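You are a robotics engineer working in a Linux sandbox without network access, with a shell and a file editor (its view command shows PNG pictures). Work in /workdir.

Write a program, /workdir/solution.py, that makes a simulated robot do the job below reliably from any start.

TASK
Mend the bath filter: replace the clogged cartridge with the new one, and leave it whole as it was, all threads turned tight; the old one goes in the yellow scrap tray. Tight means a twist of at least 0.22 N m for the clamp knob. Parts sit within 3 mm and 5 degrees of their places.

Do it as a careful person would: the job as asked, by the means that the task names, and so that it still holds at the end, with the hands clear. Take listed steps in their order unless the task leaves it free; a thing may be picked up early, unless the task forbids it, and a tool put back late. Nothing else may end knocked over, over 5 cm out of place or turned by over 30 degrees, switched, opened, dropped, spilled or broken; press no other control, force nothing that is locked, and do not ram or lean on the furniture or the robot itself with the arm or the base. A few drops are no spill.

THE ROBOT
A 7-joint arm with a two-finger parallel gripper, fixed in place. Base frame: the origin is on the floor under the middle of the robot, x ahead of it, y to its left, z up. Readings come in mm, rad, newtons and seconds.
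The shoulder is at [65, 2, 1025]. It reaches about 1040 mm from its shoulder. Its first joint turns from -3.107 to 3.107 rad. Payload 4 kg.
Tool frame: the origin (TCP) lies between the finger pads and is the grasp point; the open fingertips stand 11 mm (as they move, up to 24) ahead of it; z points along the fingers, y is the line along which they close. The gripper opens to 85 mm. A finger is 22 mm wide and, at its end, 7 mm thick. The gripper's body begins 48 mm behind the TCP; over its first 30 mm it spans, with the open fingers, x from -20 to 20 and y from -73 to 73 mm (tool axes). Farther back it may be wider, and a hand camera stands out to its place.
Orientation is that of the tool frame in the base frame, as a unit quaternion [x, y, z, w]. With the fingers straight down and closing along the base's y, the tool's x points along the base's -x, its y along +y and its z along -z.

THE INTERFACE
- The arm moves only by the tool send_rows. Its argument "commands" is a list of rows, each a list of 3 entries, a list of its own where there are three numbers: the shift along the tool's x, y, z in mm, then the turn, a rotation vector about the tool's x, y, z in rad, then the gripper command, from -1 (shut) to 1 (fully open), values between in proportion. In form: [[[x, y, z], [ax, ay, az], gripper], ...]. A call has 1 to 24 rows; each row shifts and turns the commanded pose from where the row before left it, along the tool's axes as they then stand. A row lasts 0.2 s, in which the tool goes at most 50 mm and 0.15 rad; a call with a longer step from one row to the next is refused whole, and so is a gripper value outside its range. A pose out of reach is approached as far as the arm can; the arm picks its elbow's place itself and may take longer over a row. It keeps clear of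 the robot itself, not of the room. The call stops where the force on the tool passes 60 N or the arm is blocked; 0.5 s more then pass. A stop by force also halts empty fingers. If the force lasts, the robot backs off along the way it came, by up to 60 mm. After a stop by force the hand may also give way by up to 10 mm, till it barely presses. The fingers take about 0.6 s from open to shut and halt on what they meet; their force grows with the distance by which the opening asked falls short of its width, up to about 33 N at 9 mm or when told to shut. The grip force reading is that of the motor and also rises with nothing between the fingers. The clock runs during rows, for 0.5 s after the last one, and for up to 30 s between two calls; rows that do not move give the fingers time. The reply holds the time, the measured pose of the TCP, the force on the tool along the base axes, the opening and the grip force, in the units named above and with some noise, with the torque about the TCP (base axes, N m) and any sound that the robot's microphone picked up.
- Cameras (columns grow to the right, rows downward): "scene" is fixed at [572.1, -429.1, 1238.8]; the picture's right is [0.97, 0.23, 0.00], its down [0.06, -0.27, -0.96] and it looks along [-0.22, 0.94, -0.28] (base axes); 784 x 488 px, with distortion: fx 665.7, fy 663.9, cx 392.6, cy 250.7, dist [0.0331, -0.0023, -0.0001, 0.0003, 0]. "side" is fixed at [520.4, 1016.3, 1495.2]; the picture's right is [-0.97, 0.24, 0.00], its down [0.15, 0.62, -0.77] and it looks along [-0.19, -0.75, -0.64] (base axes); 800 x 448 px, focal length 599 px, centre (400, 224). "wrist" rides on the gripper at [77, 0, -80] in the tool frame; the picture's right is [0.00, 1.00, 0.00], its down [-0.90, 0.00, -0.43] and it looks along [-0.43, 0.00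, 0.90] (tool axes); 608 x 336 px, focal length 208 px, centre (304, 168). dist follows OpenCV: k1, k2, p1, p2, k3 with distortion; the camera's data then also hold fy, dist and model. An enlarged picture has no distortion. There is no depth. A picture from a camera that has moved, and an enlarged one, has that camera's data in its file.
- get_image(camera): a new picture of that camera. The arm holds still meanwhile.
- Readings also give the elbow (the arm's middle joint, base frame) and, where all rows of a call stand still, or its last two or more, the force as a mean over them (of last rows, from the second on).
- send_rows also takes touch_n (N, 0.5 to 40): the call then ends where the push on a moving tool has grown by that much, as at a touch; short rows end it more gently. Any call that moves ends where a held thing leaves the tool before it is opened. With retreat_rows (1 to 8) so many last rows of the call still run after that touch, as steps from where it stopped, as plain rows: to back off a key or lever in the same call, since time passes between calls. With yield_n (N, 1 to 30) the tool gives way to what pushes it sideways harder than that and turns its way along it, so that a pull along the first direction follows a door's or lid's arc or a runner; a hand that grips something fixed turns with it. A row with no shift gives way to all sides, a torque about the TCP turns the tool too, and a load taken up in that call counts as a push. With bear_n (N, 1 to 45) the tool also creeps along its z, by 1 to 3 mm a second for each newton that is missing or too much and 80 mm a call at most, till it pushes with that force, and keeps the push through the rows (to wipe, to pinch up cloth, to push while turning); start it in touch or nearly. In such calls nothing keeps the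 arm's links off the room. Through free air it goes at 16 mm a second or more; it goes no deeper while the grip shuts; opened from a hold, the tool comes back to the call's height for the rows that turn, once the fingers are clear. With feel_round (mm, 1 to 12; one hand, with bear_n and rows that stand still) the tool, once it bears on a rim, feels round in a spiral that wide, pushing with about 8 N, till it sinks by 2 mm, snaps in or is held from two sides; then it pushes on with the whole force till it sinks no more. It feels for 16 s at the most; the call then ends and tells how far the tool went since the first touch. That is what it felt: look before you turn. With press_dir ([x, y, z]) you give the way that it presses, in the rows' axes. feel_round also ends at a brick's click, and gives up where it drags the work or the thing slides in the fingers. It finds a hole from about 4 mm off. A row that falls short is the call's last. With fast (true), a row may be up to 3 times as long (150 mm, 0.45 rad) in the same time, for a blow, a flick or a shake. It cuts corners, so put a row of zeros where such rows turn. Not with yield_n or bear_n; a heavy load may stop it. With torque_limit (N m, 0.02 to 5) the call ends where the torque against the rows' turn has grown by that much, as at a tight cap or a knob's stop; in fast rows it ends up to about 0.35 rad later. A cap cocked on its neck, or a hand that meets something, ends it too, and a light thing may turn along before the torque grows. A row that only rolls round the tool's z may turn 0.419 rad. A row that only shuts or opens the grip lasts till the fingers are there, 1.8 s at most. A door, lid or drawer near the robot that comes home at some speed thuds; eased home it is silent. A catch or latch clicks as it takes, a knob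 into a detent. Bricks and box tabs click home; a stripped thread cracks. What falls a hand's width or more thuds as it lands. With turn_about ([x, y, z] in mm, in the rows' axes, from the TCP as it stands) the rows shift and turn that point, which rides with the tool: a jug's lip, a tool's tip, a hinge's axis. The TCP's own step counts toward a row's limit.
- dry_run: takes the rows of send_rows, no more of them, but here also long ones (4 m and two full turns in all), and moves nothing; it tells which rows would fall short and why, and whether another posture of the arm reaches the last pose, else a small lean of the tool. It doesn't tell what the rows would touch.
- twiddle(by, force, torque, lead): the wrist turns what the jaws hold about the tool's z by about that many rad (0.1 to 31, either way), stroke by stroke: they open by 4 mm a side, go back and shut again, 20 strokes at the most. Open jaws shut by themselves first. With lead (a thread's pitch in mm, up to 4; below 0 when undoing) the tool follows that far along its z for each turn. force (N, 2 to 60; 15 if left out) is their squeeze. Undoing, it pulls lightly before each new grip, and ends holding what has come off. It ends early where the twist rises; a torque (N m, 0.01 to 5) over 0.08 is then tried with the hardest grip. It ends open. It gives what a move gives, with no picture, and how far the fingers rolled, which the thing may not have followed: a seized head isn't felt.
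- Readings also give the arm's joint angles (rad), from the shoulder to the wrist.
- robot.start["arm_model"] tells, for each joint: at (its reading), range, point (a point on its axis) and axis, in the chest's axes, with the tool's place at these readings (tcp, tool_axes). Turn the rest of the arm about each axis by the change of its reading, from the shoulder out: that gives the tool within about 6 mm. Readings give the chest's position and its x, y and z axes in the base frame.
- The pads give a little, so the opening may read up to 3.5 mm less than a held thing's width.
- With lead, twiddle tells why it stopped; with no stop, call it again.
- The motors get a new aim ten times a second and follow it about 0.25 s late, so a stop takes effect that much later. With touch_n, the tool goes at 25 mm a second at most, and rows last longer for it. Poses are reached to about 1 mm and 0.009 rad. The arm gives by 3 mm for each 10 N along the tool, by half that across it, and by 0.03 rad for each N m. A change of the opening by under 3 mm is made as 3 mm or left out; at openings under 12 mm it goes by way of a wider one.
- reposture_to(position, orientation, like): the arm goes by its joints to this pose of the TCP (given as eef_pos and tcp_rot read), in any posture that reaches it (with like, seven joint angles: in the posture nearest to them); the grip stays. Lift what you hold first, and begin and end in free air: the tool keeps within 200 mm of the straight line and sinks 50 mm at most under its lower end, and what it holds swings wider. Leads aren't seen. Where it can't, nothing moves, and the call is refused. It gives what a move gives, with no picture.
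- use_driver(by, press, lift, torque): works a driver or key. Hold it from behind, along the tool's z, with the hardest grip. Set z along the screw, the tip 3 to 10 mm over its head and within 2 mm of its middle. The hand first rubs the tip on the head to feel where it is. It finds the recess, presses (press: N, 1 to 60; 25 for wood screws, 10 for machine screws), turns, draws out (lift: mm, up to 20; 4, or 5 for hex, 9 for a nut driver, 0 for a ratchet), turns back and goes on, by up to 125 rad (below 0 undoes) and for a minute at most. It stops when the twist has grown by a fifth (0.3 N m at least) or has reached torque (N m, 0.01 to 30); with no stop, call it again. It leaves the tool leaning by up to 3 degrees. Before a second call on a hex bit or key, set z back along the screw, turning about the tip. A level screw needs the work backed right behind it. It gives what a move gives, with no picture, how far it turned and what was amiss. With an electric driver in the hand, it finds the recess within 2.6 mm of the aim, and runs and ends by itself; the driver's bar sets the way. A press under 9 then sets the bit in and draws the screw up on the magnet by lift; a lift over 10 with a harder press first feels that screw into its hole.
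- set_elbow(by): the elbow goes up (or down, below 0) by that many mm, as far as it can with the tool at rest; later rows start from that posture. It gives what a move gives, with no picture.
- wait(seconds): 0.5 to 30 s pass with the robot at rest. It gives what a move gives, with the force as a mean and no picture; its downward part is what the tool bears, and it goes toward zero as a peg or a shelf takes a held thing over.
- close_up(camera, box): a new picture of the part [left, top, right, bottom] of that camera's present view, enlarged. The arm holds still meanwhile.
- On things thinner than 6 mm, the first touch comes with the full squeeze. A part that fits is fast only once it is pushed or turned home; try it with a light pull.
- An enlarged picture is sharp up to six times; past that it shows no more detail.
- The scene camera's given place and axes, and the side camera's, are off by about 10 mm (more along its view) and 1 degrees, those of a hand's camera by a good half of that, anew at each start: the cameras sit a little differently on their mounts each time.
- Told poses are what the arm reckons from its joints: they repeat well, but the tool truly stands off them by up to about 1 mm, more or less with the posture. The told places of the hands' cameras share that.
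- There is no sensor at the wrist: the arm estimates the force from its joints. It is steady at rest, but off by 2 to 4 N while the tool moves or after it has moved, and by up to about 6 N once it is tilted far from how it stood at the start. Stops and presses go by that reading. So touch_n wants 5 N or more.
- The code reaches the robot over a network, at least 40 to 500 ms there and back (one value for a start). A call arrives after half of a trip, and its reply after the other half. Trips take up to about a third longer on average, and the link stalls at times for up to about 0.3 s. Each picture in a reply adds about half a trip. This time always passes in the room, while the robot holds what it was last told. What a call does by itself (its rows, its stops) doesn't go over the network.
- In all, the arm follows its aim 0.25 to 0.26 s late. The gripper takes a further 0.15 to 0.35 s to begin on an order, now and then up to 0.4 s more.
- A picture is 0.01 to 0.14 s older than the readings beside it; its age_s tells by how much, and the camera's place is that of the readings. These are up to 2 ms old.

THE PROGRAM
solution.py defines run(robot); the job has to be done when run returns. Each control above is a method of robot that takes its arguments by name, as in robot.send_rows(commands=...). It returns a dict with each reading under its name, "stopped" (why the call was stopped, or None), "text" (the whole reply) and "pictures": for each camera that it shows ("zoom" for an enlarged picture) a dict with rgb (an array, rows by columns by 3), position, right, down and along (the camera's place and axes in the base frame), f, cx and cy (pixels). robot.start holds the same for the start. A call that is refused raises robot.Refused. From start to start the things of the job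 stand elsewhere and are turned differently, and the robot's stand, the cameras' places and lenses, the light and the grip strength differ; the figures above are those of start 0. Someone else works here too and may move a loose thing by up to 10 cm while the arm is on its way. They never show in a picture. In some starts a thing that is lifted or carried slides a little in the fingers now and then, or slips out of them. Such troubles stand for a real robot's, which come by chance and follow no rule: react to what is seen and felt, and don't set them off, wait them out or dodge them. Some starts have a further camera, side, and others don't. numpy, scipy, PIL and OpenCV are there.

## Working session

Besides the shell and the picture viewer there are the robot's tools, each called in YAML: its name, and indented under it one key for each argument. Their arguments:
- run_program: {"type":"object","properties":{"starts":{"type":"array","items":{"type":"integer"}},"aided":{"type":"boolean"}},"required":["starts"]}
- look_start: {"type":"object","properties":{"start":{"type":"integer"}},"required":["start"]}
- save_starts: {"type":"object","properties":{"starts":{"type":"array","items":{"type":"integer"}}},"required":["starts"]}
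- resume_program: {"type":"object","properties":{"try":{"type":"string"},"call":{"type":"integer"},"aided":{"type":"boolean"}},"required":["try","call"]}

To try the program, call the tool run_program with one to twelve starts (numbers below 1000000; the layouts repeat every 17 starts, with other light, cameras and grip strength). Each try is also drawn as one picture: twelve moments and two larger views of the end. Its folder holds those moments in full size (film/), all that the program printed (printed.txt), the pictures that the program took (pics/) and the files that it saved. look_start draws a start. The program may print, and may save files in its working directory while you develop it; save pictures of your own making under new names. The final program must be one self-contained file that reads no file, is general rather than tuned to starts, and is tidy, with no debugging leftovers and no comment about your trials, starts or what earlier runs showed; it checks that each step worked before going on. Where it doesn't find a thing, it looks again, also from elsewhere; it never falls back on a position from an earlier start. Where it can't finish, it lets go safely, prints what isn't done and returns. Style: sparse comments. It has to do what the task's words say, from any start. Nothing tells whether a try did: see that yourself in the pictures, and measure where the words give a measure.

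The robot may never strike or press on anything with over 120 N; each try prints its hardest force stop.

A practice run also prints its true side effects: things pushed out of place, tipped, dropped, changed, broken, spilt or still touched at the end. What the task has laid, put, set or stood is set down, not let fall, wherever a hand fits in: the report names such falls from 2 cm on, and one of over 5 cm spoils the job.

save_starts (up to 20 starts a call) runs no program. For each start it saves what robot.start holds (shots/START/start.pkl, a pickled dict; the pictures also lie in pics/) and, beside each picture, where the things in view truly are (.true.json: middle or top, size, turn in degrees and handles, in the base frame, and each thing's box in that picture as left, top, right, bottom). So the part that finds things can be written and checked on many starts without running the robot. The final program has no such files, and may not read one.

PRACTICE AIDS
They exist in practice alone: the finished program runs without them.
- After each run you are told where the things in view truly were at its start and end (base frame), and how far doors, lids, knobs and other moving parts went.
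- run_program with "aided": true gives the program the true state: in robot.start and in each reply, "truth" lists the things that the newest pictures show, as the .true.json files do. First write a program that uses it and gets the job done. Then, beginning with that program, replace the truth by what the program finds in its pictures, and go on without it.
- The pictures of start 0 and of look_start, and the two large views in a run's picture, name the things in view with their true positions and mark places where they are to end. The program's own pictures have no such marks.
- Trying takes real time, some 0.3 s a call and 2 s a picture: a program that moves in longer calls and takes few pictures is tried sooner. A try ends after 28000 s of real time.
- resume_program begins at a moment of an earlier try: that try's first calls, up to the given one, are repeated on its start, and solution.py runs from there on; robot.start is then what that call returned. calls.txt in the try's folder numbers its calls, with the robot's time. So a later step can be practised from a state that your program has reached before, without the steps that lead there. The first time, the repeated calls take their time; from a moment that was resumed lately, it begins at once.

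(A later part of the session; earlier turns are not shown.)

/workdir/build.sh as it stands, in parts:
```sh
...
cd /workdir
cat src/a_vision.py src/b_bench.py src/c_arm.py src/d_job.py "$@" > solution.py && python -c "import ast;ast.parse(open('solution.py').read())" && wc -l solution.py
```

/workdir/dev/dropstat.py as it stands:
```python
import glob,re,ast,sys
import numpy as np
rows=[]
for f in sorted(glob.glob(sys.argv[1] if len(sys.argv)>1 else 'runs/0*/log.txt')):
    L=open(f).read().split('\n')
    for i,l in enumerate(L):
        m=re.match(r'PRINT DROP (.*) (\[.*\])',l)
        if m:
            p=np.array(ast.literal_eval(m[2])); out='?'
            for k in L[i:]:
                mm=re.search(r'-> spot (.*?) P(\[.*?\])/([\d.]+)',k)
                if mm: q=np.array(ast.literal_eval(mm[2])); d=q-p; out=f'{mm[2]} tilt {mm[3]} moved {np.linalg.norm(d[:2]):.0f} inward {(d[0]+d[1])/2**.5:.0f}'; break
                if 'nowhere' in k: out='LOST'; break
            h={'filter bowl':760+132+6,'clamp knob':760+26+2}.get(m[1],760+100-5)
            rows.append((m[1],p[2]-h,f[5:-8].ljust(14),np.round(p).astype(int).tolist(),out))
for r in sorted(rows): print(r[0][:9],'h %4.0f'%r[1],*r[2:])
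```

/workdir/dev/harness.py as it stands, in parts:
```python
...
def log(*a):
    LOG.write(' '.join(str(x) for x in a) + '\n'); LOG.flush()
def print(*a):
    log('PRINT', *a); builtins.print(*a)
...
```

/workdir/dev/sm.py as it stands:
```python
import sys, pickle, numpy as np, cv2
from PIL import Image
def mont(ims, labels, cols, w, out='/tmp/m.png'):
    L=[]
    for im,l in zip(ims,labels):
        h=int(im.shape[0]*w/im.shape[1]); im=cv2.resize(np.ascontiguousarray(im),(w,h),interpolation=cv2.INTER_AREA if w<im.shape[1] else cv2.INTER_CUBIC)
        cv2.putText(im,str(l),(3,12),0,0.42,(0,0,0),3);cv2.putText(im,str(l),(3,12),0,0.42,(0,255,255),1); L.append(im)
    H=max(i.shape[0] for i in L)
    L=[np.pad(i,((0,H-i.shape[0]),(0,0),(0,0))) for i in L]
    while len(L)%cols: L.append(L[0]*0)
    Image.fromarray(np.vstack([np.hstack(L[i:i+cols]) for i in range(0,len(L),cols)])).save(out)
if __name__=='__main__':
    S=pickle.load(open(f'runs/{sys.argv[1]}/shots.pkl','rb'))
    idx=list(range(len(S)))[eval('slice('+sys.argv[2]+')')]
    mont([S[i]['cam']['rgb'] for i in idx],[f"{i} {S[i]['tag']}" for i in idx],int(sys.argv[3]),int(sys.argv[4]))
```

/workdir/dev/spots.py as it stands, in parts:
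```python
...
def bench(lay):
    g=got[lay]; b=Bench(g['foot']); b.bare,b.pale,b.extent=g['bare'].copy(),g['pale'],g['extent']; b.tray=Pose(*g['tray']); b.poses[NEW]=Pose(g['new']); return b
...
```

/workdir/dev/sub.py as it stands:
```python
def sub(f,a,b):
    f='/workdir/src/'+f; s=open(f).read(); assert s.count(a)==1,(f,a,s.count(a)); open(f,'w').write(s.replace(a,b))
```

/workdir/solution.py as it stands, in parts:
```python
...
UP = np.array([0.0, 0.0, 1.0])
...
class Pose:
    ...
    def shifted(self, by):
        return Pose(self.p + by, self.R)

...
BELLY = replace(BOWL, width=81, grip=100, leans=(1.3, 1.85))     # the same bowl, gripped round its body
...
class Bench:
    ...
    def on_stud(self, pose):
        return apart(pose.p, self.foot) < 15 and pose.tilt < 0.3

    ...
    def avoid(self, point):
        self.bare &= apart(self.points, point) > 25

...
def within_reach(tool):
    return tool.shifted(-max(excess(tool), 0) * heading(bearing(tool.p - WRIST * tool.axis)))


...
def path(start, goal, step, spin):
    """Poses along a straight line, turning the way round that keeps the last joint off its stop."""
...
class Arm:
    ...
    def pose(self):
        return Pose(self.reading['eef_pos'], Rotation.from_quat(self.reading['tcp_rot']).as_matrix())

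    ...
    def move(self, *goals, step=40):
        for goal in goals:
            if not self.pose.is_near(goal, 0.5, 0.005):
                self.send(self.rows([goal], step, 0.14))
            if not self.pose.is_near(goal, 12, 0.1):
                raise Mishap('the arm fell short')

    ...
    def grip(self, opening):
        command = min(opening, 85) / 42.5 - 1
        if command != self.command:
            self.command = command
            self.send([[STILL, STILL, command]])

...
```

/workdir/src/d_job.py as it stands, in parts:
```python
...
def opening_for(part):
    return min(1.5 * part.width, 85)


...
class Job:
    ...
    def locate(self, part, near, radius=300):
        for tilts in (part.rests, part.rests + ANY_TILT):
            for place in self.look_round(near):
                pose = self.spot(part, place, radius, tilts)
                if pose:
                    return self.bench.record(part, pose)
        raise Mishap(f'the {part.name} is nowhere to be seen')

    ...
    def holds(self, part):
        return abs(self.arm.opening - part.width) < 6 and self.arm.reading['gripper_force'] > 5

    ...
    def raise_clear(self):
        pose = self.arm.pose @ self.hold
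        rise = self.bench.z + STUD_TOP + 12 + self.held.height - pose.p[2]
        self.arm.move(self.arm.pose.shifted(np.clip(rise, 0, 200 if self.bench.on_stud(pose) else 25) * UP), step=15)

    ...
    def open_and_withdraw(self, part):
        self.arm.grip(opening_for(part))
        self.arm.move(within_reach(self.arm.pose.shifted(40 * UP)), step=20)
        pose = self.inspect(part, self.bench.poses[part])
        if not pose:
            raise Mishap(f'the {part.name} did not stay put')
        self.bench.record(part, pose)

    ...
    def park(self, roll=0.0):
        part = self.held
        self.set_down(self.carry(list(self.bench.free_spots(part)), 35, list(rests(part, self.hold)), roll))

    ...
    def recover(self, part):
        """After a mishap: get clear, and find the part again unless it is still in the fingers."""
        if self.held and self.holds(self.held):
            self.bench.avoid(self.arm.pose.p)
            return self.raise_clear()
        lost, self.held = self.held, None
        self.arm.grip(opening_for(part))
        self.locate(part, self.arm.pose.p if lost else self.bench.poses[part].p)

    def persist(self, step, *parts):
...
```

run_program:
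  starts: [1411,1415,1417,1420,1425,1427]
  aided: true

```text
start 1411: the program ran to its end; ended at 538 s after 478 calls; force stops 0; side effects: none; picture: runs/054_start1411/film.png
truly, at the start (base frame, mm): new cartridge middle [600.0, 332.0, 810.0], turned 74.0 degrees; filter bowl middle [495.0, 453.0, 862.0], turned -45.0 degrees; clamp knob middle [495.0, 453.0, 941.0], turned -45.0 degrees; clogged cartridge middle [495.0, 453.0, 854.0], turned -45.0 degrees; yellow scrap tray top [258.0, 563.0, 764.0], turned -41.0 degrees
truly, at the end (base frame, mm): new cartridge middle [494.0, 452.0, 854.0], turned 89.0 degrees; filter bowl middle [426.0, 776.0, 800.0], turned -34.0 degrees; clamp knob middle [143.0, 682.0, 773.0], turned -82.0 degrees; clogged cartridge middle [259.0, 564.0, 814.0], turned -20.0 degrees; yellow scrap tray top [257.0, 563.0, 764.0], turned -41.0 degrees; filter base middle [494.0, 452.0, 850.0], turned -45.0 degrees; yellow scrap tray middle [257.0, 563.0, 777.0], turned -41.0 degrees
DROP filter bowl [366.0, 597.0, 1093.0]
Mishap: test drop.
FORCED
Mishap: the filter bowl did not stay put.
DROP filter bowl [343.0, 634.0, 1094.0]
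Mishap: test drop.
FORCED
Mishap: the hand has no room for the filter bowl.
Mishap: the hand has no room for the filter bowl.
Mishap: the hand has no room for the filter bowl.
Mishap: the hand has no room for the filter bowl.
Mishap: the hand has no room for the filter bowl.
Mishap: the hand has no room for the filter bowl.
Mishap: the hand has no room for the filter bowl.
Mishap: the hand has no room for the filter bowl.
Mishap: the hand has no room for the filter bowl.
Not done: fitting the bowl, screwing the knob on tight, checking the scrap tray

start 1415: the program ran to its end; ended at 427 s after 307 calls; force stops 0; side effects: none; picture: runs/054_start1415/film.png
truly, at the start (base frame, mm): new cartridge middle [719.0, 283.0, 810.0], turned -82.0 degrees; filter bowl middle [566.0, 382.0, 862.0], turned -45.0 degrees; clamp knob middle [566.0, 382.0, 941.0], turned -45.0 degrees; clogged cartridge middle [566.0, 382.0, 854.0], turned -45.0 degrees; yellow scrap tray top [337.0, 541.0, 764.0], turned -64.0 degrees
truly, at the end (base frame, mm): new cartridge middle [719.0, 283.0, 810.0], turned -82.0 degrees; filter bowl middle [641.0, 810.0, 802.0], turned 54.0 degrees; clamp knob middle [218.0, 667.0, 773.0], turned -88.0 degrees; clogged cartridge middle [566.0, 382.0, 854.0], turned -45.0 degrees; yellow scrap tray top [301.0, 544.0, 764.0], turned -69.0 degrees; filter base middle [566.0, 382.0, 850.0], turned -45.0 degrees
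DROP filter bowl [484.0, 500.0, 1092.0]
Mishap: test drop.
FORCED
Mishap: the hand has no room for the filter bowl.
Mishap: the hand has no room for the filter bowl.
Mishap: the hand has no room for the filter bowl.
Mishap: the hand has no room for the filter bowl.
Mishap: the hand has no room for the filter bowl.
Mishap: the hand has no room for the filter bowl.
Mishap: the hand has no room for the filter bowl.
Mishap: the hand has no room for the filter bowl.
Mishap: the hand has no room for the filter bowl.
Not done: taking the bowl off, scrapping the clogged cartridge, fitting the new cartridge, fitting the bowl, screwing the knob on tight, checking the scrap tray

start 1417: the program ran to its end; ended at 842 s after 644 calls; force stops 0; side effects: none; picture: runs/054_start1417/film.png
truly, at the start (base frame, mm): new cartridge middle [502.0, 143.0, 810.0], turned -145.0 degrees; filter bowl middle [424.0, 311.0, 862.0], turned -45.0 degrees; clamp knob middle [424.0, 311.0, 941.0], turned -45.0 degrees; clogged cartridge middle [424.0, 311.0, 854.0], turned -45.0 degrees; yellow scrap tray top [246.0, 440.0, 764.0], turned -30.0 degrees; filter base middle [424.0, 311.0, 850.0], turned -45.0 degrees; sponge middle [707.0, 311.0, 776.0]
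truly, at the end (base frame, mm): new cartridge middle [423.0, 311.0, 854.0], turned -124.0 degrees; filter bowl middle [425.0, 311.0, 862.0], turned 147.0 degrees; clamp knob middle [424.0, 311.0, 941.0], turned -49.0 degrees; clogged cartridge middle [247.0, 443.0, 814.0], turned -19.0 degrees; yellow scrap tray top [246.0, 440.0, 764.0], turned -30.0 degrees; filter base middle [424.0, 311.0, 850.0], turned -45.0 degrees; yellow scrap tray middle [246.0, 440.0, 777.0], turned -30.0 degrees
DROP filter bowl [322.0, 587.0, 1091.0]
Mishap: test drop.
FORCED
Mishap: the filter bowl did not stay put.
Mishap: there is no clear way up.
DROP filter bowl [420.0, 309.0, 1096.0]
Mishap: test drop.
Mishap: something is in the way.
Mishap: something is in the way.
Mishap: something is in the way.
Mishap: something is in the way.
Mishap: something is in the way.
Mishap: something is in the way.
The filter is mended.

start 1420: the program ran to its end; ended at 932 s after 686 calls; force stops 0; side effects: none; picture: runs/054_start1420/film.png
truly, at the start (base frame, mm): new cartridge middle [685.0, 103.0, 810.0], turned -43.0 degrees; filter bowl middle [495.0, 241.0, 862.0], turned -45.0 degrees; clamp knob middle [495.0, 241.0, 941.0], turned -45.0 degrees; clogged cartridge middle [495.0, 241.0, 854.0], turned -45.0 degrees; yellow scrap tray top [282.0, 344.0, 764.0], turned -83.0 degrees; yellow scrap tray middle [282.0, 344.0, 777.0], turned -83.0 degrees; filter base middle [495.0, 241.0, 850.0], turned -45.0 degrees
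truly, at the end (base frame, mm): new cartridge middle [494.0, 241.0, 854.0], turned -23.0 degrees; filter bowl middle [495.0, 242.0, 862.0], turned -78.0 degrees; clamp knob middle [495.0, 241.0, 941.0], turned -60.0 degrees; clogged cartridge middle [279.0, 341.0, 814.0], turned -17.0 degrees; yellow scrap tray top [282.0, 344.0, 764.0], turned -83.0 degrees; filter base middle [495.0, 241.0, 850.0], turned -45.0 degrees; yellow scrap tray middle [282.0, 344.0, 777.0], turned -83.0 degrees
DROP filter bowl [330.0, 580.0, 1090.0]
Mishap: test drop.
FORCED
Mishap: stopped in row 1: the held thing left the tool; the commanded pose is now the measured one.
Mishap: the filter bowl is not where it was.
DROP filter bowl [328.0, 583.0, 1057.0]
Mishap: test drop.
FORCED
Mishap: the filter bowl did not stay put.
Mishap: stopped in row 1: the held thing left the tool; the commanded pose is now the measured one.
The filter is mended.

start 1425: the program ran to its end; ended at 855 s after 602 calls; force stops 0; side effects: none; picture: runs/054_start1425/film.png
truly, at the start (base frame, mm): new cartridge middle [758.0, 262.0, 810.0], turned -86.0 degrees; filter bowl middle [566.0, 382.0, 862.0], turned -45.0 degrees; clamp knob middle [566.0, 382.0, 941.0], turned -45.0 degrees; clogged cartridge middle [566.0, 382.0, 854.0], turned -45.0 degrees; yellow scrap tray top [362.0, 562.0, 764.0], turned -39.0 degrees
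truly, at the end (base frame, mm): new cartridge middle [565.0, 382.0, 854.0], turned -68.0 degrees; filter bowl middle [566.0, 382.0, 862.0], turned -160.0 degrees; clamp knob middle [566.0, 382.0, 941.0], turned 124.0 degrees; clogged cartridge middle [362.0, 562.0, 814.0], turned -20.0 degrees; yellow scrap tray top [350.0, 548.0, 764.0], turned -34.0 degrees; filter base middle [566.0, 382.0, 850.0], turned -45.0 degrees; yellow scrap tray middle [350.0, 548.0, 777.0], turned -34.0 degrees
DROP filter bowl [275.0, 658.0, 1090.0]
Mishap: test drop.
FORCED
Mishap: the hand has no room for the filter bowl.
Mishap: the filter bowl is not where it was.
DROP filter bowl [288.0, 708.0, 984.0]
Mishap: test drop.
The filter is mended.

start 1427: the program ran to its end; ended at 822 s after 570 calls; force stops 0; side effects: none; picture: runs/054_start1427/film.png
truly, at the start (base frame, mm): new cartridge middle [561.0, 142.0, 810.0], turned -37.0 degrees; filter bowl middle [424.0, 311.0, 862.0], turned -45.0 degrees; clamp knob middle [424.0, 311.0, 941.0], turned -45.0 degrees; clogged cartridge middle [424.0, 311.0, 854.0], turned -45.0 degrees; yellow scrap tray top [261.0, 437.0, 764.0], turned -52.0 degrees; yellow scrap tray middle [261.0, 437.0, 777.0], turned -52.0 degrees
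truly, at the end (base frame, mm): new cartridge middle [424.0, 312.0, 854.0], turned -12.0 degrees; filter bowl middle [425.0, 311.0, 862.0], turned -125.0 degrees; clamp knob middle [425.0, 312.0, 941.0], turned -45.0 degrees; clogged cartridge middle [256.0, 439.0, 814.0], turned -16.0 degrees; yellow scrap tray top [261.0, 436.0, 764.0], turned -52.0 degrees; filter base middle [425.0, 312.0, 850.0], turned -45.0 degrees; yellow scrap tray middle [261.0, 436.0, 777.0], turned -52.0 degrees
DROP filter bowl [386.0, 378.0, 1094.0]
Mishap: test drop.
FORCED
Mishap: stopped in row 1: the held thing left the tool; the commanded pose is now the measured one.
The filter is mended.
```

```bash
cd /workdir; for s in 1411 1417 1427; do echo == $s; grep -m1 -B3 -A48 "^draw_in" runs/054_start$s/log.txt | sed 's/j \[[^]]*\]//' | cut -c1-175; done
```

```text
== 1411
 -> spot filter bowl P[370.5, 701.5, 799.9]/92.0 ERR [-0.3, 2.3, 2.2] tilt 90 yaw 46.0 m0.00c0.97 m0.60c1.00 m0.00c0.81
take filter bowl
PRINT FORCED
draw_in
   #210 dry every row is in reach
   #211 send 10  t 271.8 [423.0, 619.3, 961.5] F [-0.2, 0.4, 1.2] -0.05 o 85.3 0.1  
   #212 send 3  t 272.9 [425.1, 618.7, 874.3] F [0.2, 0.9, 1.3] -0.2 o 85.3 0.1  
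   #213 send 4 {'touch_n': 8} t 276.3 [437.8, 632.8, 806.9] F [0.4, 0.7, 0.2] 0.01 o 85.3 0.1  
   #214 send 1  t 277.9 [438.4, 633.0, 807.5] F [0.2, 0.3, 2.0] 0.11 o 79.9 44.5  
lift filter bowl
   #215 pic49 {'camera': 'wrist', 'box': [12, 6, 608, 336]}
 -> check_hold filter bowl P[372.4, 701.1, 800.2]/89.9 ERR [-0.9, -0.5, 1.1] tilt 90 yaw 45.0 m0.63c1.00 m0.66c1.00 m0.51c1.00
   #216 send 2  t 279.0 [438.0, 633.0, 831.7] F [-0.3, -0.4, -1.7] 0.03 o 79.6 44.3  
secure
   #217 pic50 {'camera': 'wrist', 'box': [12, 6, 608, 336]}
 -> check_hold filter bowl P[372.0, 701.3, 824.4]/90.0 ERR [-1.1, -0.2, 1.4] tilt 90 yaw 45.0 m0.65c1.00 m0.60c1.00 m0.00c1.00
park 1.57
carry ([362.08, 676.56, 761.86] [418.08, 604.56, 761.86] [666.08, 412.56, 761.86]) 35 (P[63.1, -19.5, 41.5]/90.0) 1.57
   #218 dry every row is in reach
   #219 send 1  t 279.9 [438.5, 631.9, 858.4] F [0.3, 0.9, -2.2] 0.03 o 79.6 44.0  
secure
   #220 pic51 {'camera': 'wrist', 'box': [12, 6, 608, 336]}
 -> check_hold filter bowl P[372.4, 700.3, 851.8]/89.7 ERR [-0.7, -0.1, 1.4] tilt 90 yaw 45.0 m0.65c1.00 m0.57c1.00 m0.00c1.00
   #221 send 3  t 281.2 [443.0, 591.6, 863.9] F [-0.8, 0.4, -1.2] 0.0 o 79.6 43.5  
   #222 send 1 {'touch_n': 12} t 282.5 [444.2, 590.6, 844.8] F [-0.1, -0.5, -0.5] -0.13 o 79.6 43.8  
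 -> carry filter bowl P[360.4, 636.6, 803.4]/90.0 ERR [-0.9, -0.4, -32.6] tilt 90 yaw 61.0
   #223 pic52 {'camera': 'wrist', 'box': [12, 6, 608, 336]}
 -> check_hold filter bowl P[360.6, 636.6, 836.7]/89.9 ERR [-0.7, -0.5, 0.6] tilt 90 yaw 61.0 m0.64c1.00 m0.64c1.00 m0.00c1.00
   #224 send 2 {'touch_n': 8} t 284.0 [443.7, 590.5, 823.7] F [0.0, -0.3, -1.4] 0.16 o 79.6 43.4  
   #225 pic53 {'camera': 'wrist', 'box': [12, 6, 608, 336]}
 -> check_hold filter bowl P[360.1, 636.4, 815.8]/89.8 ERR [-1.2, -0.7, 0.5] tilt 90 yaw 61.0 m0.66c1.00 m0.57c1.00 m0.00c1.00
touch_down P[360.4, 636.6, 803.4]/90.0 5
   #226 send 1 {'touch_n': 6} t 285.4 [443.9, 591.4, 808.7] F [-0.4, -0.7, 2.6] -0.01 o 79.6 43.5  
   #227 pic54 {'camera': 'wrist', 'box': [12, 6, 608, 336]}
 -> check_hold filter bowl P[360.2, 637.0, 801.5]/89.4 ERR [-1.0, 0.2, 0.8] tilt 90 yaw 61.0 m0.65c1.00 m0.58c1.00 m0.54c1.00
 -> touch_down filter bowl True 
release
   #228 send 1  t 287.5 [443.9, 591.4, 808.7] F [0.0, -0.3, 0.2] 0.01 o 85.3 0.0  
   #229 send 3  t 288.6 [443.7, 590.9, 846.6] F [0.7, 0.3, 0.2] -0.05 o 85.3 0.1  
   #230 pic55 {'camera': 'wrist', 'box': [89, 29, 545, 280]}
 -> inspect filter bowl None  m0.58c1.00 m0.54c1.00 m0.00c0.90
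 !! release the filter bowl did not stay put
 !! park the filter bowl did not stay put
 !! draw_in the filter bowl did not stay put
 !! take the filter bowl did not stay put
PRINT Mishap: the filter bowl did not stay put.
recover filter bowl
   #231 send 1  t 290.0 [443.7, 590.9, 846.5] F [1.4, 0.9, 1.5] -0.2 o 57.5 0.2  
locate filter bowl [360.16, 637.04, 801.45]
   #232 send 3  t 291.3 [429.4, 567.1, 962.6] F [0.1, 0.4, 0.3] 0.01 o 57.1 0.1  
   #233 send 3  t 292.6 [403.9, 569.0, 1003.6] F [0.0, -0.2, 0.4] -0.12 o 57.1 0.0  
   #234 send 9  t 295.0 [338.3, 591.6, 1132.3] F [-0.5, 1.6, 0.1] -0.28 o 57.1 0.0  
== 1417
 -> spot filter bowl P[125.9, 609.0, 799.4]/90.0 ERR [1.9, -0.6, -0.5] tilt 90 yaw -89.0 m0.74c0.99 m0.78c0.98 m0.00c0.96
take filter bowl
PRINT FORCED
draw_in
   #206 dry every row is in reach
   #207 send 9  t 282.9 [221.2, 609.4, 960.9] F [0.1, -2.4, 1.2] 0.01 o 85.2 0.1  
   #208 send 3  t 284.1 [221.5, 610.0, 873.7] F [-0.6, -0.3, 0.0] 0.06 o 85.2 0.0  
   #209 send 4 {'touch_n': 8} t 287.6 [222.3, 609.3, 803.1] F [0.0, -1.7, 1.2] 0.08 o 85.2 0.0  
   #210 send 1  t 289.3 [222.1, 609.4, 803.2] F [-0.1, -1.5, 1.4] 0.14 o 78.3 29.0  
lift filter bowl
   #211 pic49 {'camera': 'wrist', 'box': [45, 46, 569, 336]}
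 -> check_hold filter bowl P[124.3, 609.6, 798.9]/89.8 ERR [0.3, -0.6, -0.3] tilt 90 yaw -90.0 m0.68c0.92 m0.58c0.89 m0.48c0.87
   #212 send 2  t 290.6 [222.4, 610.0, 828.9] F [0.1, -1.6, -1.7] 0.05 o 78.3 29.1  
secure
   #213 pic50 {'camera': 'wrist', 'box': [48, 49, 566, 336]}
 -> check_hold filter bowl P[124.5, 610.3, 824.3]/90.0 ERR [0.5, 0.1, -0.8] tilt 90 yaw -91.0 m0.72c0.92 m0.64c0.91 m0.51c0.90
park 1.57
carry ([323.57, 591.09, 760.26] [279.57, 635.09, 760.26] [227.57, 667.09, 760.26]) 35 (P[66.0, -0.0, 41.5]/90.0) 1.57
   #214 dry every row is in reach
   #215 send 1  t 292.1 [222.3, 609.5, 856.5] F [0.5, -0.8, 0.2] 0.08 o 78.3 28.7  
secure
   #216 pic51 {'camera': 'wrist', 'box': [48, 49, 566, 336]}
 -> check_hold filter bowl P[124.5, 609.6, 851.6]/90.0 ERR [0.5, -0.6, -0.4] tilt 90 yaw -91.0 m0.73c0.92 m0.63c0.91 m0.68c0.91
   #217 send 20  t 297.0 [294.4, 602.8, 855.7] F [-1.0, -0.9, -1.7] -0.02 o 78.3 28.6  
   #218 send 1 {'touch_n': 12} t 298.2 [294.0, 603.0, 841.8] F [-0.3, -1.4, 0.9] 0.05 o 78.3 28.6  
 -> carry filter bowl P[385.1, 567.1, 801.8]/90.0 ERR [-1.4, -0.9, -35.2] tilt 90 yaw 68.0
   #219 pic52 {'camera': 'wrist', 'box': [49, 50, 566, 336]}
 -> check_hold filter bowl P[385.5, 568.5, 836.7]/90.1 ERR [-1.2, -0.1, -1.2] tilt 90 yaw 68.0 m0.00c0.08 m0.00c0.08 m0.00c0.09
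   #220 send 1  t 299.3 [294.0, 602.2, 841.4] F [-0.2, -1.0, 0.4] 0.1 o 78.3 28.9  
   #221 send 1  t 300.1 [293.2, 602.8, 842.2] F [-0.8, -1.3, -0.8] 0.04 o 78.3 28.2  
   #222 send 2 {'touch_n': 8} t 301.7 [293.8, 602.3, 817.7] F [-0.3, -0.6, 0.1] 0.1 o 78.3 29.5  
   #223 pic53 {'camera': 'wrist', 'box': [49, 50, 566, 336]}
 -> check_hold filter bowl P[384.7, 566.3, 812.7]/90.1 ERR [-1.6, 0.7, -0.2] tilt 90 yaw 67.0 m0.00c0.03 m0.00c0.03 m0.00c0.08
   #224 send 1  t 302.8 [294.2, 602.1, 819.5] F [-0.8, -0.7, 0.2] 0.13 o 78.3 29.4  
   #225 send 1  t 303.6 [293.7, 603.2, 818.3] F [-0.1, -1.2, -0.7] 0.17 o 78.3 28.6  
touch_down P[385.1, 567.1, 801.8]/90.0 5
   #226 send 1 {'touch_n': 6} t 305.0 [293.8, 602.3, 803.7] F [-0.9, -0.6, 4.9] 0.01 o 78.3 28.6  
   #227 pic54 {'camera': 'wrist', 'box': [49, 50, 566, 336]}
 -> check_hold filter bowl P[384.7, 566.3, 799.0]/89.9 ERR [-1.6, 0.7, -0.2] tilt 90 yaw 69.0 m0.00c0.00 m0.00c0.00 m0.00c0.02
 -> touch_down filter bowl True 
release
   #228 send 1  t 307.7 [294.0, 602.2, 803.7] F [-0.4, -0.4, 2.1] 0.03 o 85.2 0.1  
   #229 send 3  t 309.0 [294.0, 601.7, 841.2] F [0.3, -0.7, -0.9] 0.02 o 85.2 0.1  
   #230 pic55 {'camera': 'wrist', 'box': [103, 110, 510, 336]}
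 -> inspect filter bowl None  m0.00c0.00 m0.00c0.02 m0.00c0.47
 !! release the filter bowl did not stay put
 !! park the filter bowl did not stay put
 !! draw_in the filter bowl did not stay put
 !! take the filter bowl did not stay put
PRINT Mishap: the filter bowl did not stay put.
recover filter bowl
   #231 send 1  t 310.6 [294.8, 603.3, 845.5] F [0.4, -1.0, 6.5] 0.0 o 55.5 6.4  
== 1427
fit filter bowl
take filter bowl
PRINT FORCED
draw_in
   #310 dry every row is in reach
   #311 send 9  t 430.4 [465.2, 459.3, 958.3] F [0.2, -0.5, 0.1] 0.03 o 85.1 0.1  
   #312 send 3  t 431.7 [467.3, 459.2, 873.9] F [-1.5, -0.9, 0.4] 0.0 o 85.1 0.2  
   #313 send 4 {'touch_n': 8} t 435.2 [466.5, 459.9, 801.9] F [-2.0, -0.6, 1.1] 0.08 o 85.1 0.1  
   #314 send 1  t 437.0 [466.4, 459.6, 802.3] F [-1.8, -0.8, 1.4] -0.05 o 78.7 24.7  
lift filter bowl
   #315 pic81 {'camera': 'wrist', 'box': [0, 6, 595, 336]}
 -> check_hold filter bowl P[559.5, 433.0, 801.4]/89.1 ERR [0.2, 0.5, -2.6] tilt 89 yaw -105.0 m0.89c1.00 m0.72c1.00 m0.68c1.00
   #316 send 2  t 438.4 [466.7, 459.3, 827.5] F [-0.8, -0.4, -1.6] -0.18 o 78.7 24.2  
secure
   #317 pic82 {'camera': 'wrist', 'box': [0, 6, 595, 336]}
 -> check_hold filter bowl P[560.1, 432.6, 826.6]/88.3 ERR [-0.0, 0.6, -3.3] tilt 88 yaw -105.0 m0.86c1.00 m0.91c1.00 m0.74c1.00
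park 1.57
carry ([244.4, 651.87, 758.91] [192.4, 687.87, 758.91] [136.4, 711.87, 758.91]) 35 (P[66.0, 0.4, 41.5]/90.0) 1.57
   #318 dry every row is in reach
   #319 send 1  t 440.0 [465.8, 459.7, 853.5] F [-0.5, -0.5, -0.6] 0.15 o 78.7 24.5  
secure
   #320 pic83 {'camera': 'wrist', 'box': [0, 6, 595, 336]}
 -> check_hold filter bowl P[559.0, 433.3, 852.9]/89.2 ERR [-0.3, 1.0, -2.0] tilt 88 yaw -105.0 m0.93c1.00 m0.75c1.00 m0.65c1.00
   #321 send 23  t 445.8 [275.1, 644.9, 854.0] F [-0.8, -0.6, -1.3] 0.05 o 78.4 24.2  
   #322 send 1 {'touch_n': 12} t 447.1 [275.1, 646.1, 839.2] F [0.4, 1.2, -0.2] 0.1 o 78.4 23.1  
 -> carry filter bowl P[180.2, 667.0, 800.4]/90.0 ERR [-0.6, -1.1, -36.6] tilt 92 yaw 76.0
   #323 pic84 {'camera': 'wrist', 'box': [0, 6, 595, 336]}
 -> check_hold filter bowl P[180.7, 668.4, 832.5]/91.4 ERR [-0.1, 0.1, -2.9] tilt 92 yaw 76.0 m0.89c1.00 m0.93c1.00 m0.81c1.00
   #324 send 1  t 448.5 [274.6, 645.7, 837.3] F [-1.0, -0.5, -0.2] 0.0 o 78.4 23.2  
   #325 send 1  t 449.4 [275.4, 644.3, 836.1] F [-0.9, -0.8, -0.9] -0.03 o 78.4 23.9  
   #326 send 1 {'touch_n': 8} t 450.9 [274.4, 645.1, 816.2] F [-1.6, 0.1, -1.5] 0.23 o 78.4 24.2  
   #327 pic85 {'camera': 'wrist', 'box': [0, 6, 595, 336]}
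 -> check_hold filter bowl P[180.2, 667.3, 812.0]/89.9 ERR [0.4, -0.1, -3.1] tilt 91 yaw 77.0 m0.95c1.00 m0.95c1.00 m0.68c1.00
   #328 send 1  t 452.1 [274.1, 645.1, 817.3] F [-0.9, -0.8, -1.1] 0.19 o 78.4 24.1  
   #329 send 1  t 453.0 [274.5, 645.3, 817.2] F [-0.7, -0.7, -0.9] 0.15 o 78.4 24.2  
touch_down P[180.2, 667.0, 800.4]/90.0 5
   #330 send 1 {'touch_n': 6} t 454.5 [274.7, 645.2, 800.5] F [-0.9, 1.2, 2.6] 0.09 o 78.4 24.2  
   #331 pic86 {'camera': 'wrist', 'box': [0, 6, 595, 336]}
 -> check_hold filter bowl P[180.3, 666.8, 797.4]/89.8 ERR [0.7, 0.3, -2.8] tilt 90 yaw 78.0 m0.90c1.00 m0.90c1.00 m0.57c1.00
 -> touch_down filter bowl True 
release
   #332 send 1  t 457.0 [274.7, 644.8, 800.3] F [-0.9, 0.1, 1.1] 0.17 o 85.1 0.2  
   #333 send 3  t 458.4 [273.2, 645.0, 838.5] F [-0.5, -0.6, -0.2] -0.04 o 85.1 0.1  
   #334 pic87 {'camera': 'wrist', 'box': [40, 17, 557, 303]}
 -> inspect filter bowl P[179.8, 666.7, 800.6]/88.4 ERR [0.1, 0.9, -1.2] tilt 90 yaw 78.0 m0.90c1.00 m0.57c1.00 m0.58c1.00
approach filter bowl
   #335 send 1  t 460.2 [274.1, 645.2, 841.1] F [-0.3, -1.4, 4.8] -0.08 o 62.1 18.8  
   #336 dry every row is in reach
   #337 send 1  t 461.5 [272.9, 645.1, 873.4] F [0.0, 0.8, 1.0] 0.0 o 54.1 0.0  stopped in row 1: the held thing left the tool; the commanded pose is 
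 !! approach stopped in row 1: the held thing left the tool; the commanded pose is now the measured one
 !! take stopped in row 1: the held thing left the tool; the commanded pose is now the measured one
 !! fit stopped in row 1: the held thing left the tool; the commanded pose is now the measured one
```

```bash
cd /workdir; python3 dev/dropstat.py 'runs/054*/log.txt'; grep -m2 -B6 "PRINT Mishap: the hand has no room" runs/054_start1411/log.txt runs/054_start1425/log.txt | cut -c1-220; grep -m3 -B12 "PRINT Mishap: something is in" runs/054_start1417/log.txt | sed 's/j \[[^]]*\]//' | cut -c1-200
```

```text
filter bo h   86 054_start1425  [288, 708, 984] [290.8, 708.8, 892.0] tilt 0.0 moved 3 inward 3
filter bo h  159 054_start1420  [328, 583, 1057] [467.7, 674.7, 796.1] tilt 91.5 moved 167 inward 164
filter bo h  192 054_start1420  [330, 580, 1090] [207.4, 670.2, 795.2] tilt 91.5 moved 152 inward -23
filter bo h  192 054_start1425  [275, 658, 1090] [378.6, 817.0, 798.6] tilt 89.8 moved 190 inward 186
filter bo h  193 054_start1417  [322, 587, 1091] [125.9, 609.0, 799.4] tilt 90.0 moved 197 inward -123
filter bo h  194 054_start1415  [484, 500, 1092] [592.3, 845.5, 796.6] tilt 91.7 moved 362 inward 321
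filter bo h  195 054_start1411  [366, 597, 1093] [370.5, 701.5, 799.9] tilt 92.0 moved 105 inward 77
filter bo h  196 054_start1411  [343, 634, 1094] [457.8, 835.1, 804.0] tilt 89.1 moved 232 inward 223
filter bo h  196 054_start1427  [386, 378, 1094] [558.5, 432.3, 801.2] tilt 88.4 moved 181 inward 160
filter bo h  198 054_start1417  [420, 309, 1096] [429.8, 297.8, 954.4] tilt 0.0 moved 15 inward -1
runs/054_start1411/log.txt-take filter bowl
runs/054_start1411/log.txt-PRINT FORCED
runs/054_start1411/log.txt-draw_in
runs/054_start1411/log.txt- !! draw_in the hand has no room for the filter bowl
runs/054_start1411/log.txt- !! take the hand has no room for the filter bowl
runs/054_start1411/log.txt- !! fit the hand has no room for the filter bowl
runs/054_start1411/log.txt:PRINT Mishap: the hand has no room for the filter bowl.
--
runs/054_start1411/log.txt- !! approach the hand has no room for the filter bowl
runs/054_start1411/log.txt-draw_in
runs/054_start1411/log.txt-   #421 send 1  t 479.3 [342.6, 590.0, 1132.2] F [-0.2, -0.1, -1.1] -0.13 o 85.3 0.2 j [1.0, 0.4, -0.2, 1.2, 0.1, 0.9, -0.1] 
runs/054_start1411/log.txt- !! draw_in the hand has no room for the filter bowl
runs/054_start1411/log.txt- !! take the hand has no room for the filter bowl
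runs/054_start1411/log.txt- !! fit the hand has no room for the filter bowl
runs/054_start1411/log.txt:PRINT Mishap: the hand has no room for the filter bowl.
--
runs/054_start1425/log.txt- -> spot filter bowl P[378.6, 817.0, 798.6]/89.8 ERR [4.5, -2.7, -1.7] tilt 90 yaw -12.0 m0.50c1.00 m0.00c1.00 m0.00c1.00
runs/054_start1425/log.txt-take filter bowl
runs/054_start1425/log.txt-PRINT FORCED
runs/054_start1425/log.txt-draw_in
runs/054_start1425/log.txt- !! draw_in the hand has no room for the filter bowl
runs/054_start1425/log.txt- !! take the hand has no room for the filter bowl
runs/054_start1425/log.txt:PRINT Mishap: the hand has no room for the filter bowl.
   #427 send 8  t 523.9 [417.4, 304.9, 1094.7] F [-1.9, -1.1, -0.7] -0.05 o 36.3 28.4  
   #428 send 1 {'touch_n': 12} t 524.7 [417.0, 305.1, 1096.1] F [-1.8, -0.9, -2.1] -0.08 o 36.3 28.6  
 -> carry filter bowl P[423.8, 311.7, 1087.3]/0.0 ERR [-8.2, -3.3, -1.7] tilt 7 yaw 149.0
lower_over_stud P[423.8, 311.7, 928.3]/0.0 0.00
   #429 pic113 {'camera': 'wrist', 'box': [124, 122, 482, 320]}
 -> check_hold filter bowl P[424.6, 310.7, 1088.1]/0.3 ERR [-7.6, -3.5, -0.9] tilt 7 yaw 149.0 m0.64c1.00 m0.64c1.00 m0.64c1.00
   #430 send 1  t 525.8 [415.5, 306.0, 1095.7] F [-1.5, -0.6, -0.9] -0.03 o 36.3 28.3  
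   #431 send 1  t 527.4 [416.0, 306.1, 1095.1] F [-1.7, -2.8, -1.0] 0.13 o 36.3 28.9  
   #432 send 7 {'touch_n': 8} t 530.5 [416.9, 306.6, 1046.7] F [-2.3, -1.2, -0.1] 0.08 o 36.3 28.4  stopped in row 4: the force on the tool changed by as much as was aske
 !! lower_over_stud something is in the way
 !! bring_to_stud something is in the way
 !! fit something is in the way
PRINT Mishap: something is in the way.
--
carry ([423.81, 311.7, 955.26]) 0
   #434 dry every row is in reach
   #435 send 1  t 532.9 [415.5, 306.0, 1095.5] F [-1.9, -2.2, -0.6] 0.01 o 36.3 28.5  
   #436 send 1 {'touch_n': 12} t 533.8 [416.8, 306.3, 1094.3] F [-2.1, -2.2, -0.6] 0.05 o 36.3 28.9  
 -> carry filter bowl P[423.8, 311.7, 1087.3]/0.0 ERR [-7.2, -4.3, -0.7] tilt 7 yaw 149.0
lower_over_stud P[423.8, 311.7, 928.3]/0.0 0.00
   #437 pic114 {'camera': 'wrist', 'box': [125, 122, 482, 319]}
 -> check_hold filter bowl P[423.9, 311.9, 1086.7]/0.1 ERR [-7.0, -4.0, -1.3] tilt 7 yaw 149.0 m0.66c1.00 m0.66c1.00 m0.67c1.00
   #438 send 7 {'touch_n': 8} t 537.1 [416.8, 306.3, 1046.5] F [-1.7, -1.8, 0.1] 0.0 o 36.0 28.8  stopped in row 4: the force on the tool changed by as much as was aske
 !! lower_over_stud something is in the way
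 !! bring_to_stud something is in the way
 !! fit something is in the way
PRINT Mishap: something is in the way.
--
   #441 send 1  t 539.5 [417.3, 305.9, 1094.9] F [-1.9, -0.7, -0.4] 0.02 o 36.0 28.3  
   #442 send 1 {'touch_n': 12} t 540.3 [416.2, 306.8, 1095.2] F [-2.1, -1.3, -1.1] 0.06 o 36.0 28.5  
 -> carry filter bowl P[423.8, 311.7, 1087.3]/0.0 ERR [-5.2, -4.3, -0.7] tilt 5 yaw 148.0
lower_over_stud P[423.8, 311.7, 928.3]/0.0 0.00
   #443 pic115 {'camera': 'wrist', 'box': [124, 122, 482, 320]}
 -> check_hold filter bowl P[423.6, 312.8, 1087.3]/0.2 ERR [-5.6, -3.2, -0.7] tilt 5 yaw 148.0 m0.71c1.00 m0.73c1.00 m0.73c1.00
   #444 send 1  t 541.4 [416.6, 305.9, 1094.6] F [-1.6, -0.6, -0.8] 0.02 o 36.0 28.7  
   #445 send 1  t 542.3 [416.7, 304.9, 1095.4] F [-1.1, -1.8, -0.8] 0.17 o 36.0 29.2  
   #446 send 7 {'touch_n': 8} t 545.4 [416.4, 305.6, 1046.1] F [-1.3, -1.5, -0.9] -0.01 o 36.0 28.9  stopped in row 4: the force on the tool changed by as much as was aske
 !! lower_over_stud something is in the way
 !! bring_to_stud something is in the way
 !! fit something is in the way
PRINT Mishap: something is in the way.
```

```bash
cd /workdir; grep -n "DROP" runs/054_start1417/log.txt | tail -1; awk '/PRINT DROP/{n++} n==2' runs/054_start1417/log.txt | grep -v "send\|dry" | head -36 | cut -c1-170; ls runs/054_start1417/pics | sed -n '200,230p'; cat dev/pp.py
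```

```text
644:PRINT DROP filter bowl [420.0, 309.0, 1096.0]
PRINT DROP filter bowl [420.0, 309.0, 1096.0]
 !! carry test drop
 !! bring_to_stud test drop
 !! fit test drop
PRINT Mishap: test drop.
recover filter bowl
locate filter bowl [420.3, 308.8, 1096.4]
   #405 repo 0 {'position': [390.02497223257865, 282.65764559795986, 1130.2640309543694]} t 500.1 [390.7, 283.1, 1130.8] F [-0.5, -0.4, 0.6] 0.02 o 57.3 0.0 j [0.6, 0.0, 
   #408 pic106 {'camera': 'wrist'}
   #409 pic107 {'camera': 'wrist', 'box': [206, 97, 409, 210]}
 -> spot filter bowl P[429.8, 297.8, 954.4]/0.0 ERR [4.8, -10.2, -5.6] tilt 10 yaw -151.0 m0.00c0.99 m0.00c0.96 m0.00c0.92
fit filter bowl
take filter bowl
approach filter bowl
   #414 pic108 {'camera': 'wrist', 'box': [151, 139, 459, 310]}
 -> inspect filter bowl P[428.7, 299.4, 958.6]/1.4 ERR [3.9, -10.2, -1.4] tilt 10 yaw -151.0 m0.00c0.96 m0.00c0.92 m0.68c1.00
   #417 pic109 {'camera': 'wrist', 'box': [151, 141, 459, 311]}
 -> inspect filter bowl P[428.5, 299.4, 958.7]/2.1 ERR [3.1, -11.0, -1.3] tilt 10 yaw -151.0 m0.00c0.92 m0.68c1.00 m0.64c1.00
   #419 pic110 {'camera': 'wrist', 'box': [123, 127, 483, 326]}
 -> inspect filter bowl P[428.4, 299.4, 958.8]/0.9 ERR [4.3, -9.1, -1.1] tilt 10 yaw -151.0 m0.68c1.00 m0.64c1.00 m0.58c1.00
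lift filter bowl
   #423 pic111 {'camera': 'wrist', 'box': [127, 124, 485, 322]}
 -> check_hold filter bowl P[428.1, 299.1, 958.1]/1.9 ERR [-1.4, -8.2, -1.9] tilt 9 yaw -152.0 m0.64c1.00 m0.63c1.00 m0.66c1.00
secure
   #425 pic112 {'camera': 'wrist', 'box': [125, 122, 481, 319]}
 -> check_hold filter bowl P[427.3, 299.9, 1084.4]/2.0 ERR [-1.1, -8.3, -1.5] tilt 9 yaw -152.0 m0.66c1.00 m0.66c1.00 m0.65c1.00
bring_to_stud
carry ([423.81, 311.7, 955.26]) 0
 -> carry filter bowl P[423.8, 311.7, 1087.3]/0.0 ERR [-8.2, -3.3, -1.7] tilt 7 yaw 149.0
lower_over_stud P[423.8, 311.7, 928.3]/0.0 0.00
   #429 pic113 {'camera': 'wrist', 'box': [124, 122, 482, 320]}
 -> check_hold filter bowl P[424.6, 310.7, 1088.1]/0.3 ERR [-7.6, -3.5, -0.9] tilt 7 yaw 149.0 m0.64c1.00 m0.64c1.00 m0.64c1.00
 !! lower_over_stud something is in the way
 !! bring_to_stud something is in the way
 !! fit something is in the way
PRINT Mishap: something is in the way.
416_zoom.png
420_zoom.json
420_zoom.png
423_zoom.json
423_zoom.png
429_zoom.json
429_zoom.png
432_zoom.json
432_zoom.png
435_zoom.json
435_zoom.png
439_zoom.json
439_zoom.png
441_zoom.json
441_zoom.png
444_zoom.json
444_zoom.png
453_wrist.json
453_wrist.png
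454_zoom.json
454_zoom.png
460_zoom.json
460_zoom.png
463_zoom.json
463_zoom.png
465_zoom.json
465_zoom.png
469_zoom.json
469_zoom.png
471_zoom.json
471_zoom.png
import sys,glob,numpy as np
sys.path.insert(0,'/workdir/dev')
from sm import mont
from PIL import Image
ims=[];labs=[]
for a in sys.argv[3:]:
    d,idx=a.split(':')
    fs=[f for f in sorted(glob.glob(f'/workdir/runs/{d}/pics/*.png')) if not f.split('/')[-1].startswith('000')]
    for i in map(int,idx.split(',')):
        ims.append(np.array(Image.open(fs[i-1]).convert('RGB'))); labs.append(f'{d} pic{i}')
mont(ims,labs,int(sys.argv[1]),int(sys.argv[2]))
```

```bash
cd /workdir; python dev/pp.py 2 700 054_start1417:107,108,112,113; cat runs/054_start1417/pics/429_zoom.json | head -30
```

```text
{"position": [341.7, 639.0, 1029.3], "right": [0.9166, -0.3998, 0.0086], "down": [-0.3935, -0.8979, 0.197], "along": [-0.0711, -0.184, -0.9804], "f": 411.6, "cx": 301.0, "cy": 142.3, "age_s": 0.032}
```

View /tmp/m.png

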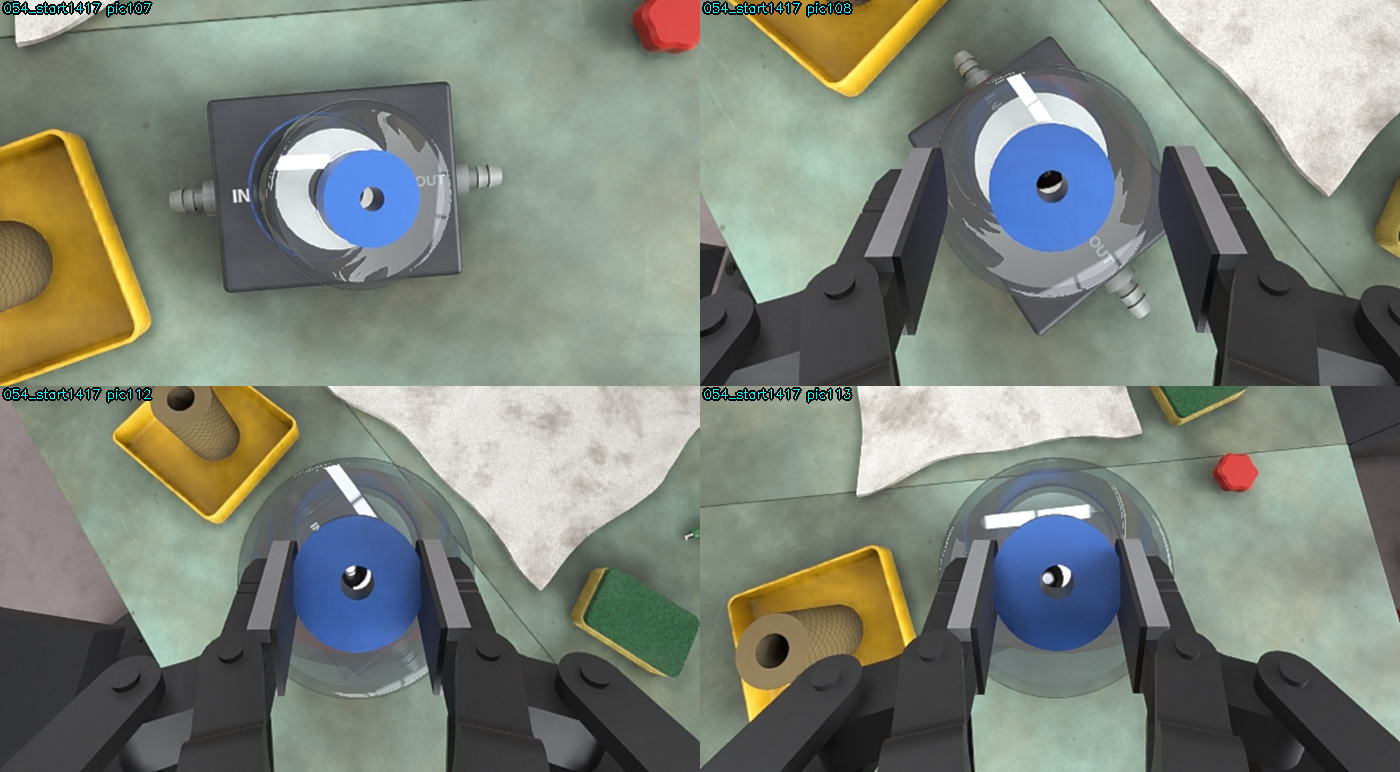

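```bash
cd /workdir; cat > dev/holdstat.py <<'EOF'
import sys,glob,re,numpy as np
for pat in sys.argv[1:]:
    E=[];T=[];feel=0;n=0;bad=0
    for f in glob.glob(f'runs/{pat}_*/log.txt'):
        s=open(f).read(); n+=1
        feel+=s.count("feel_round"); bad+=s.count('PRINT Mishap: something')+s.count('go home.')
        for m in re.finditer(r'check_hold filter bowl P\[.*?\]/([\d.]+) ERR (\[.*?\]) tilt (\d+)',s):
            if int(m[3])<20: E.append(eval(m[2])); T.append((float(m[1]),int(m[3])))
    E=np.array(E);T=np.array(T); r=np.hypot(E[:,0],E[:,1])
    print(pat,n,'runs',len(E),'xy err med/95/max',np.round(np.percentile(r,[50,95,100]),1),'z',np.round(np.percentile(abs(E[:,2]),[50,95,100]),1),'true tilt max',T[:,1].max(),'seen max',T[:,0].max(),'feel',feel,'bad',bad)
EOF
python dev/holdstat.py 044 047 048 050
```

```text
044 4 runs 46 xy err med/95/max [0.8 1.6 1.9] z [1.  1.8 2.1] true tilt max 1.0 seen max 1.3 feel 0 bad 0
047 12 runs 135 xy err med/95/max [0.8 1.7 2.1] z [0.5 2.4 2.7] true tilt max 1.0 seen max 1.0 feel 1 bad 0
048 12 runs 143 xy err med/95/max [1.  2.  2.6] z [0.7 1.9 2.5] true tilt max 1.0 seen max 1.2 feel 0 bad 0
050 12 runs 240 xy err med/95/max [ 1.1  4.  10.4] z [0.5 1.8 2.4] true tilt max 11.0 seen max 7.0 feel 0 bad 1
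```

```bash
cd /workdir; python - <<'EOF'
import sys; sys.path.insert(0,'dev')
from sub import sub
sub('d_job.py', "self.arm.move(within_reach(self.arm.pose.shifted(40 * UP)), step=20)", "self.arm.move(within_reach(self.arm.pose.shifted((70 if part is BELLY else 40) * UP)), step=20)")
sub('d_job.py', '''        """After a mishap: get clear, and find the part again unless it is still in the fingers."""
        if self.held and self.holds(self.held):
            self.bench.avoid(self.arm.pose.p)
            return self.raise_clear()
        lost, self.held = self.held, None
        self.arm.grip(opening_for(part))
        self.locate(part, self.arm.pose.p if lost else self.bench.poses[part].p)
''', '''        """After a mishap: get clear and find the part again; one that won't go on the stud needs a fresh grip."""
        if self.held and self.holds(self.held):
            self.bench.avoid(self.arm.pose.p)
            self.raise_clear()
            if self.bench.on_stud(self.arm.pose @ self.hold):
                self.park()
        else:
            lost, self.held = self.held, None
            self.arm.grip(max(opening_for(part), self.arm.opening))
            self.locate(part, self.arm.pose.p if lost else self.bench.poses[part].p)
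''')
EOF
cat > /tmp/seed.py <<'EOF'

SEED, DROPS, ALWAYS = 12, 0, {1, 4}
EOF
./build.sh dev/harness.py dev/drops.py /tmp/seed.py; echo "trace(Job, 'draw_in')" >> solution.py; awk 'length>120' src/*.py
```

```text
1517 solution.py
```

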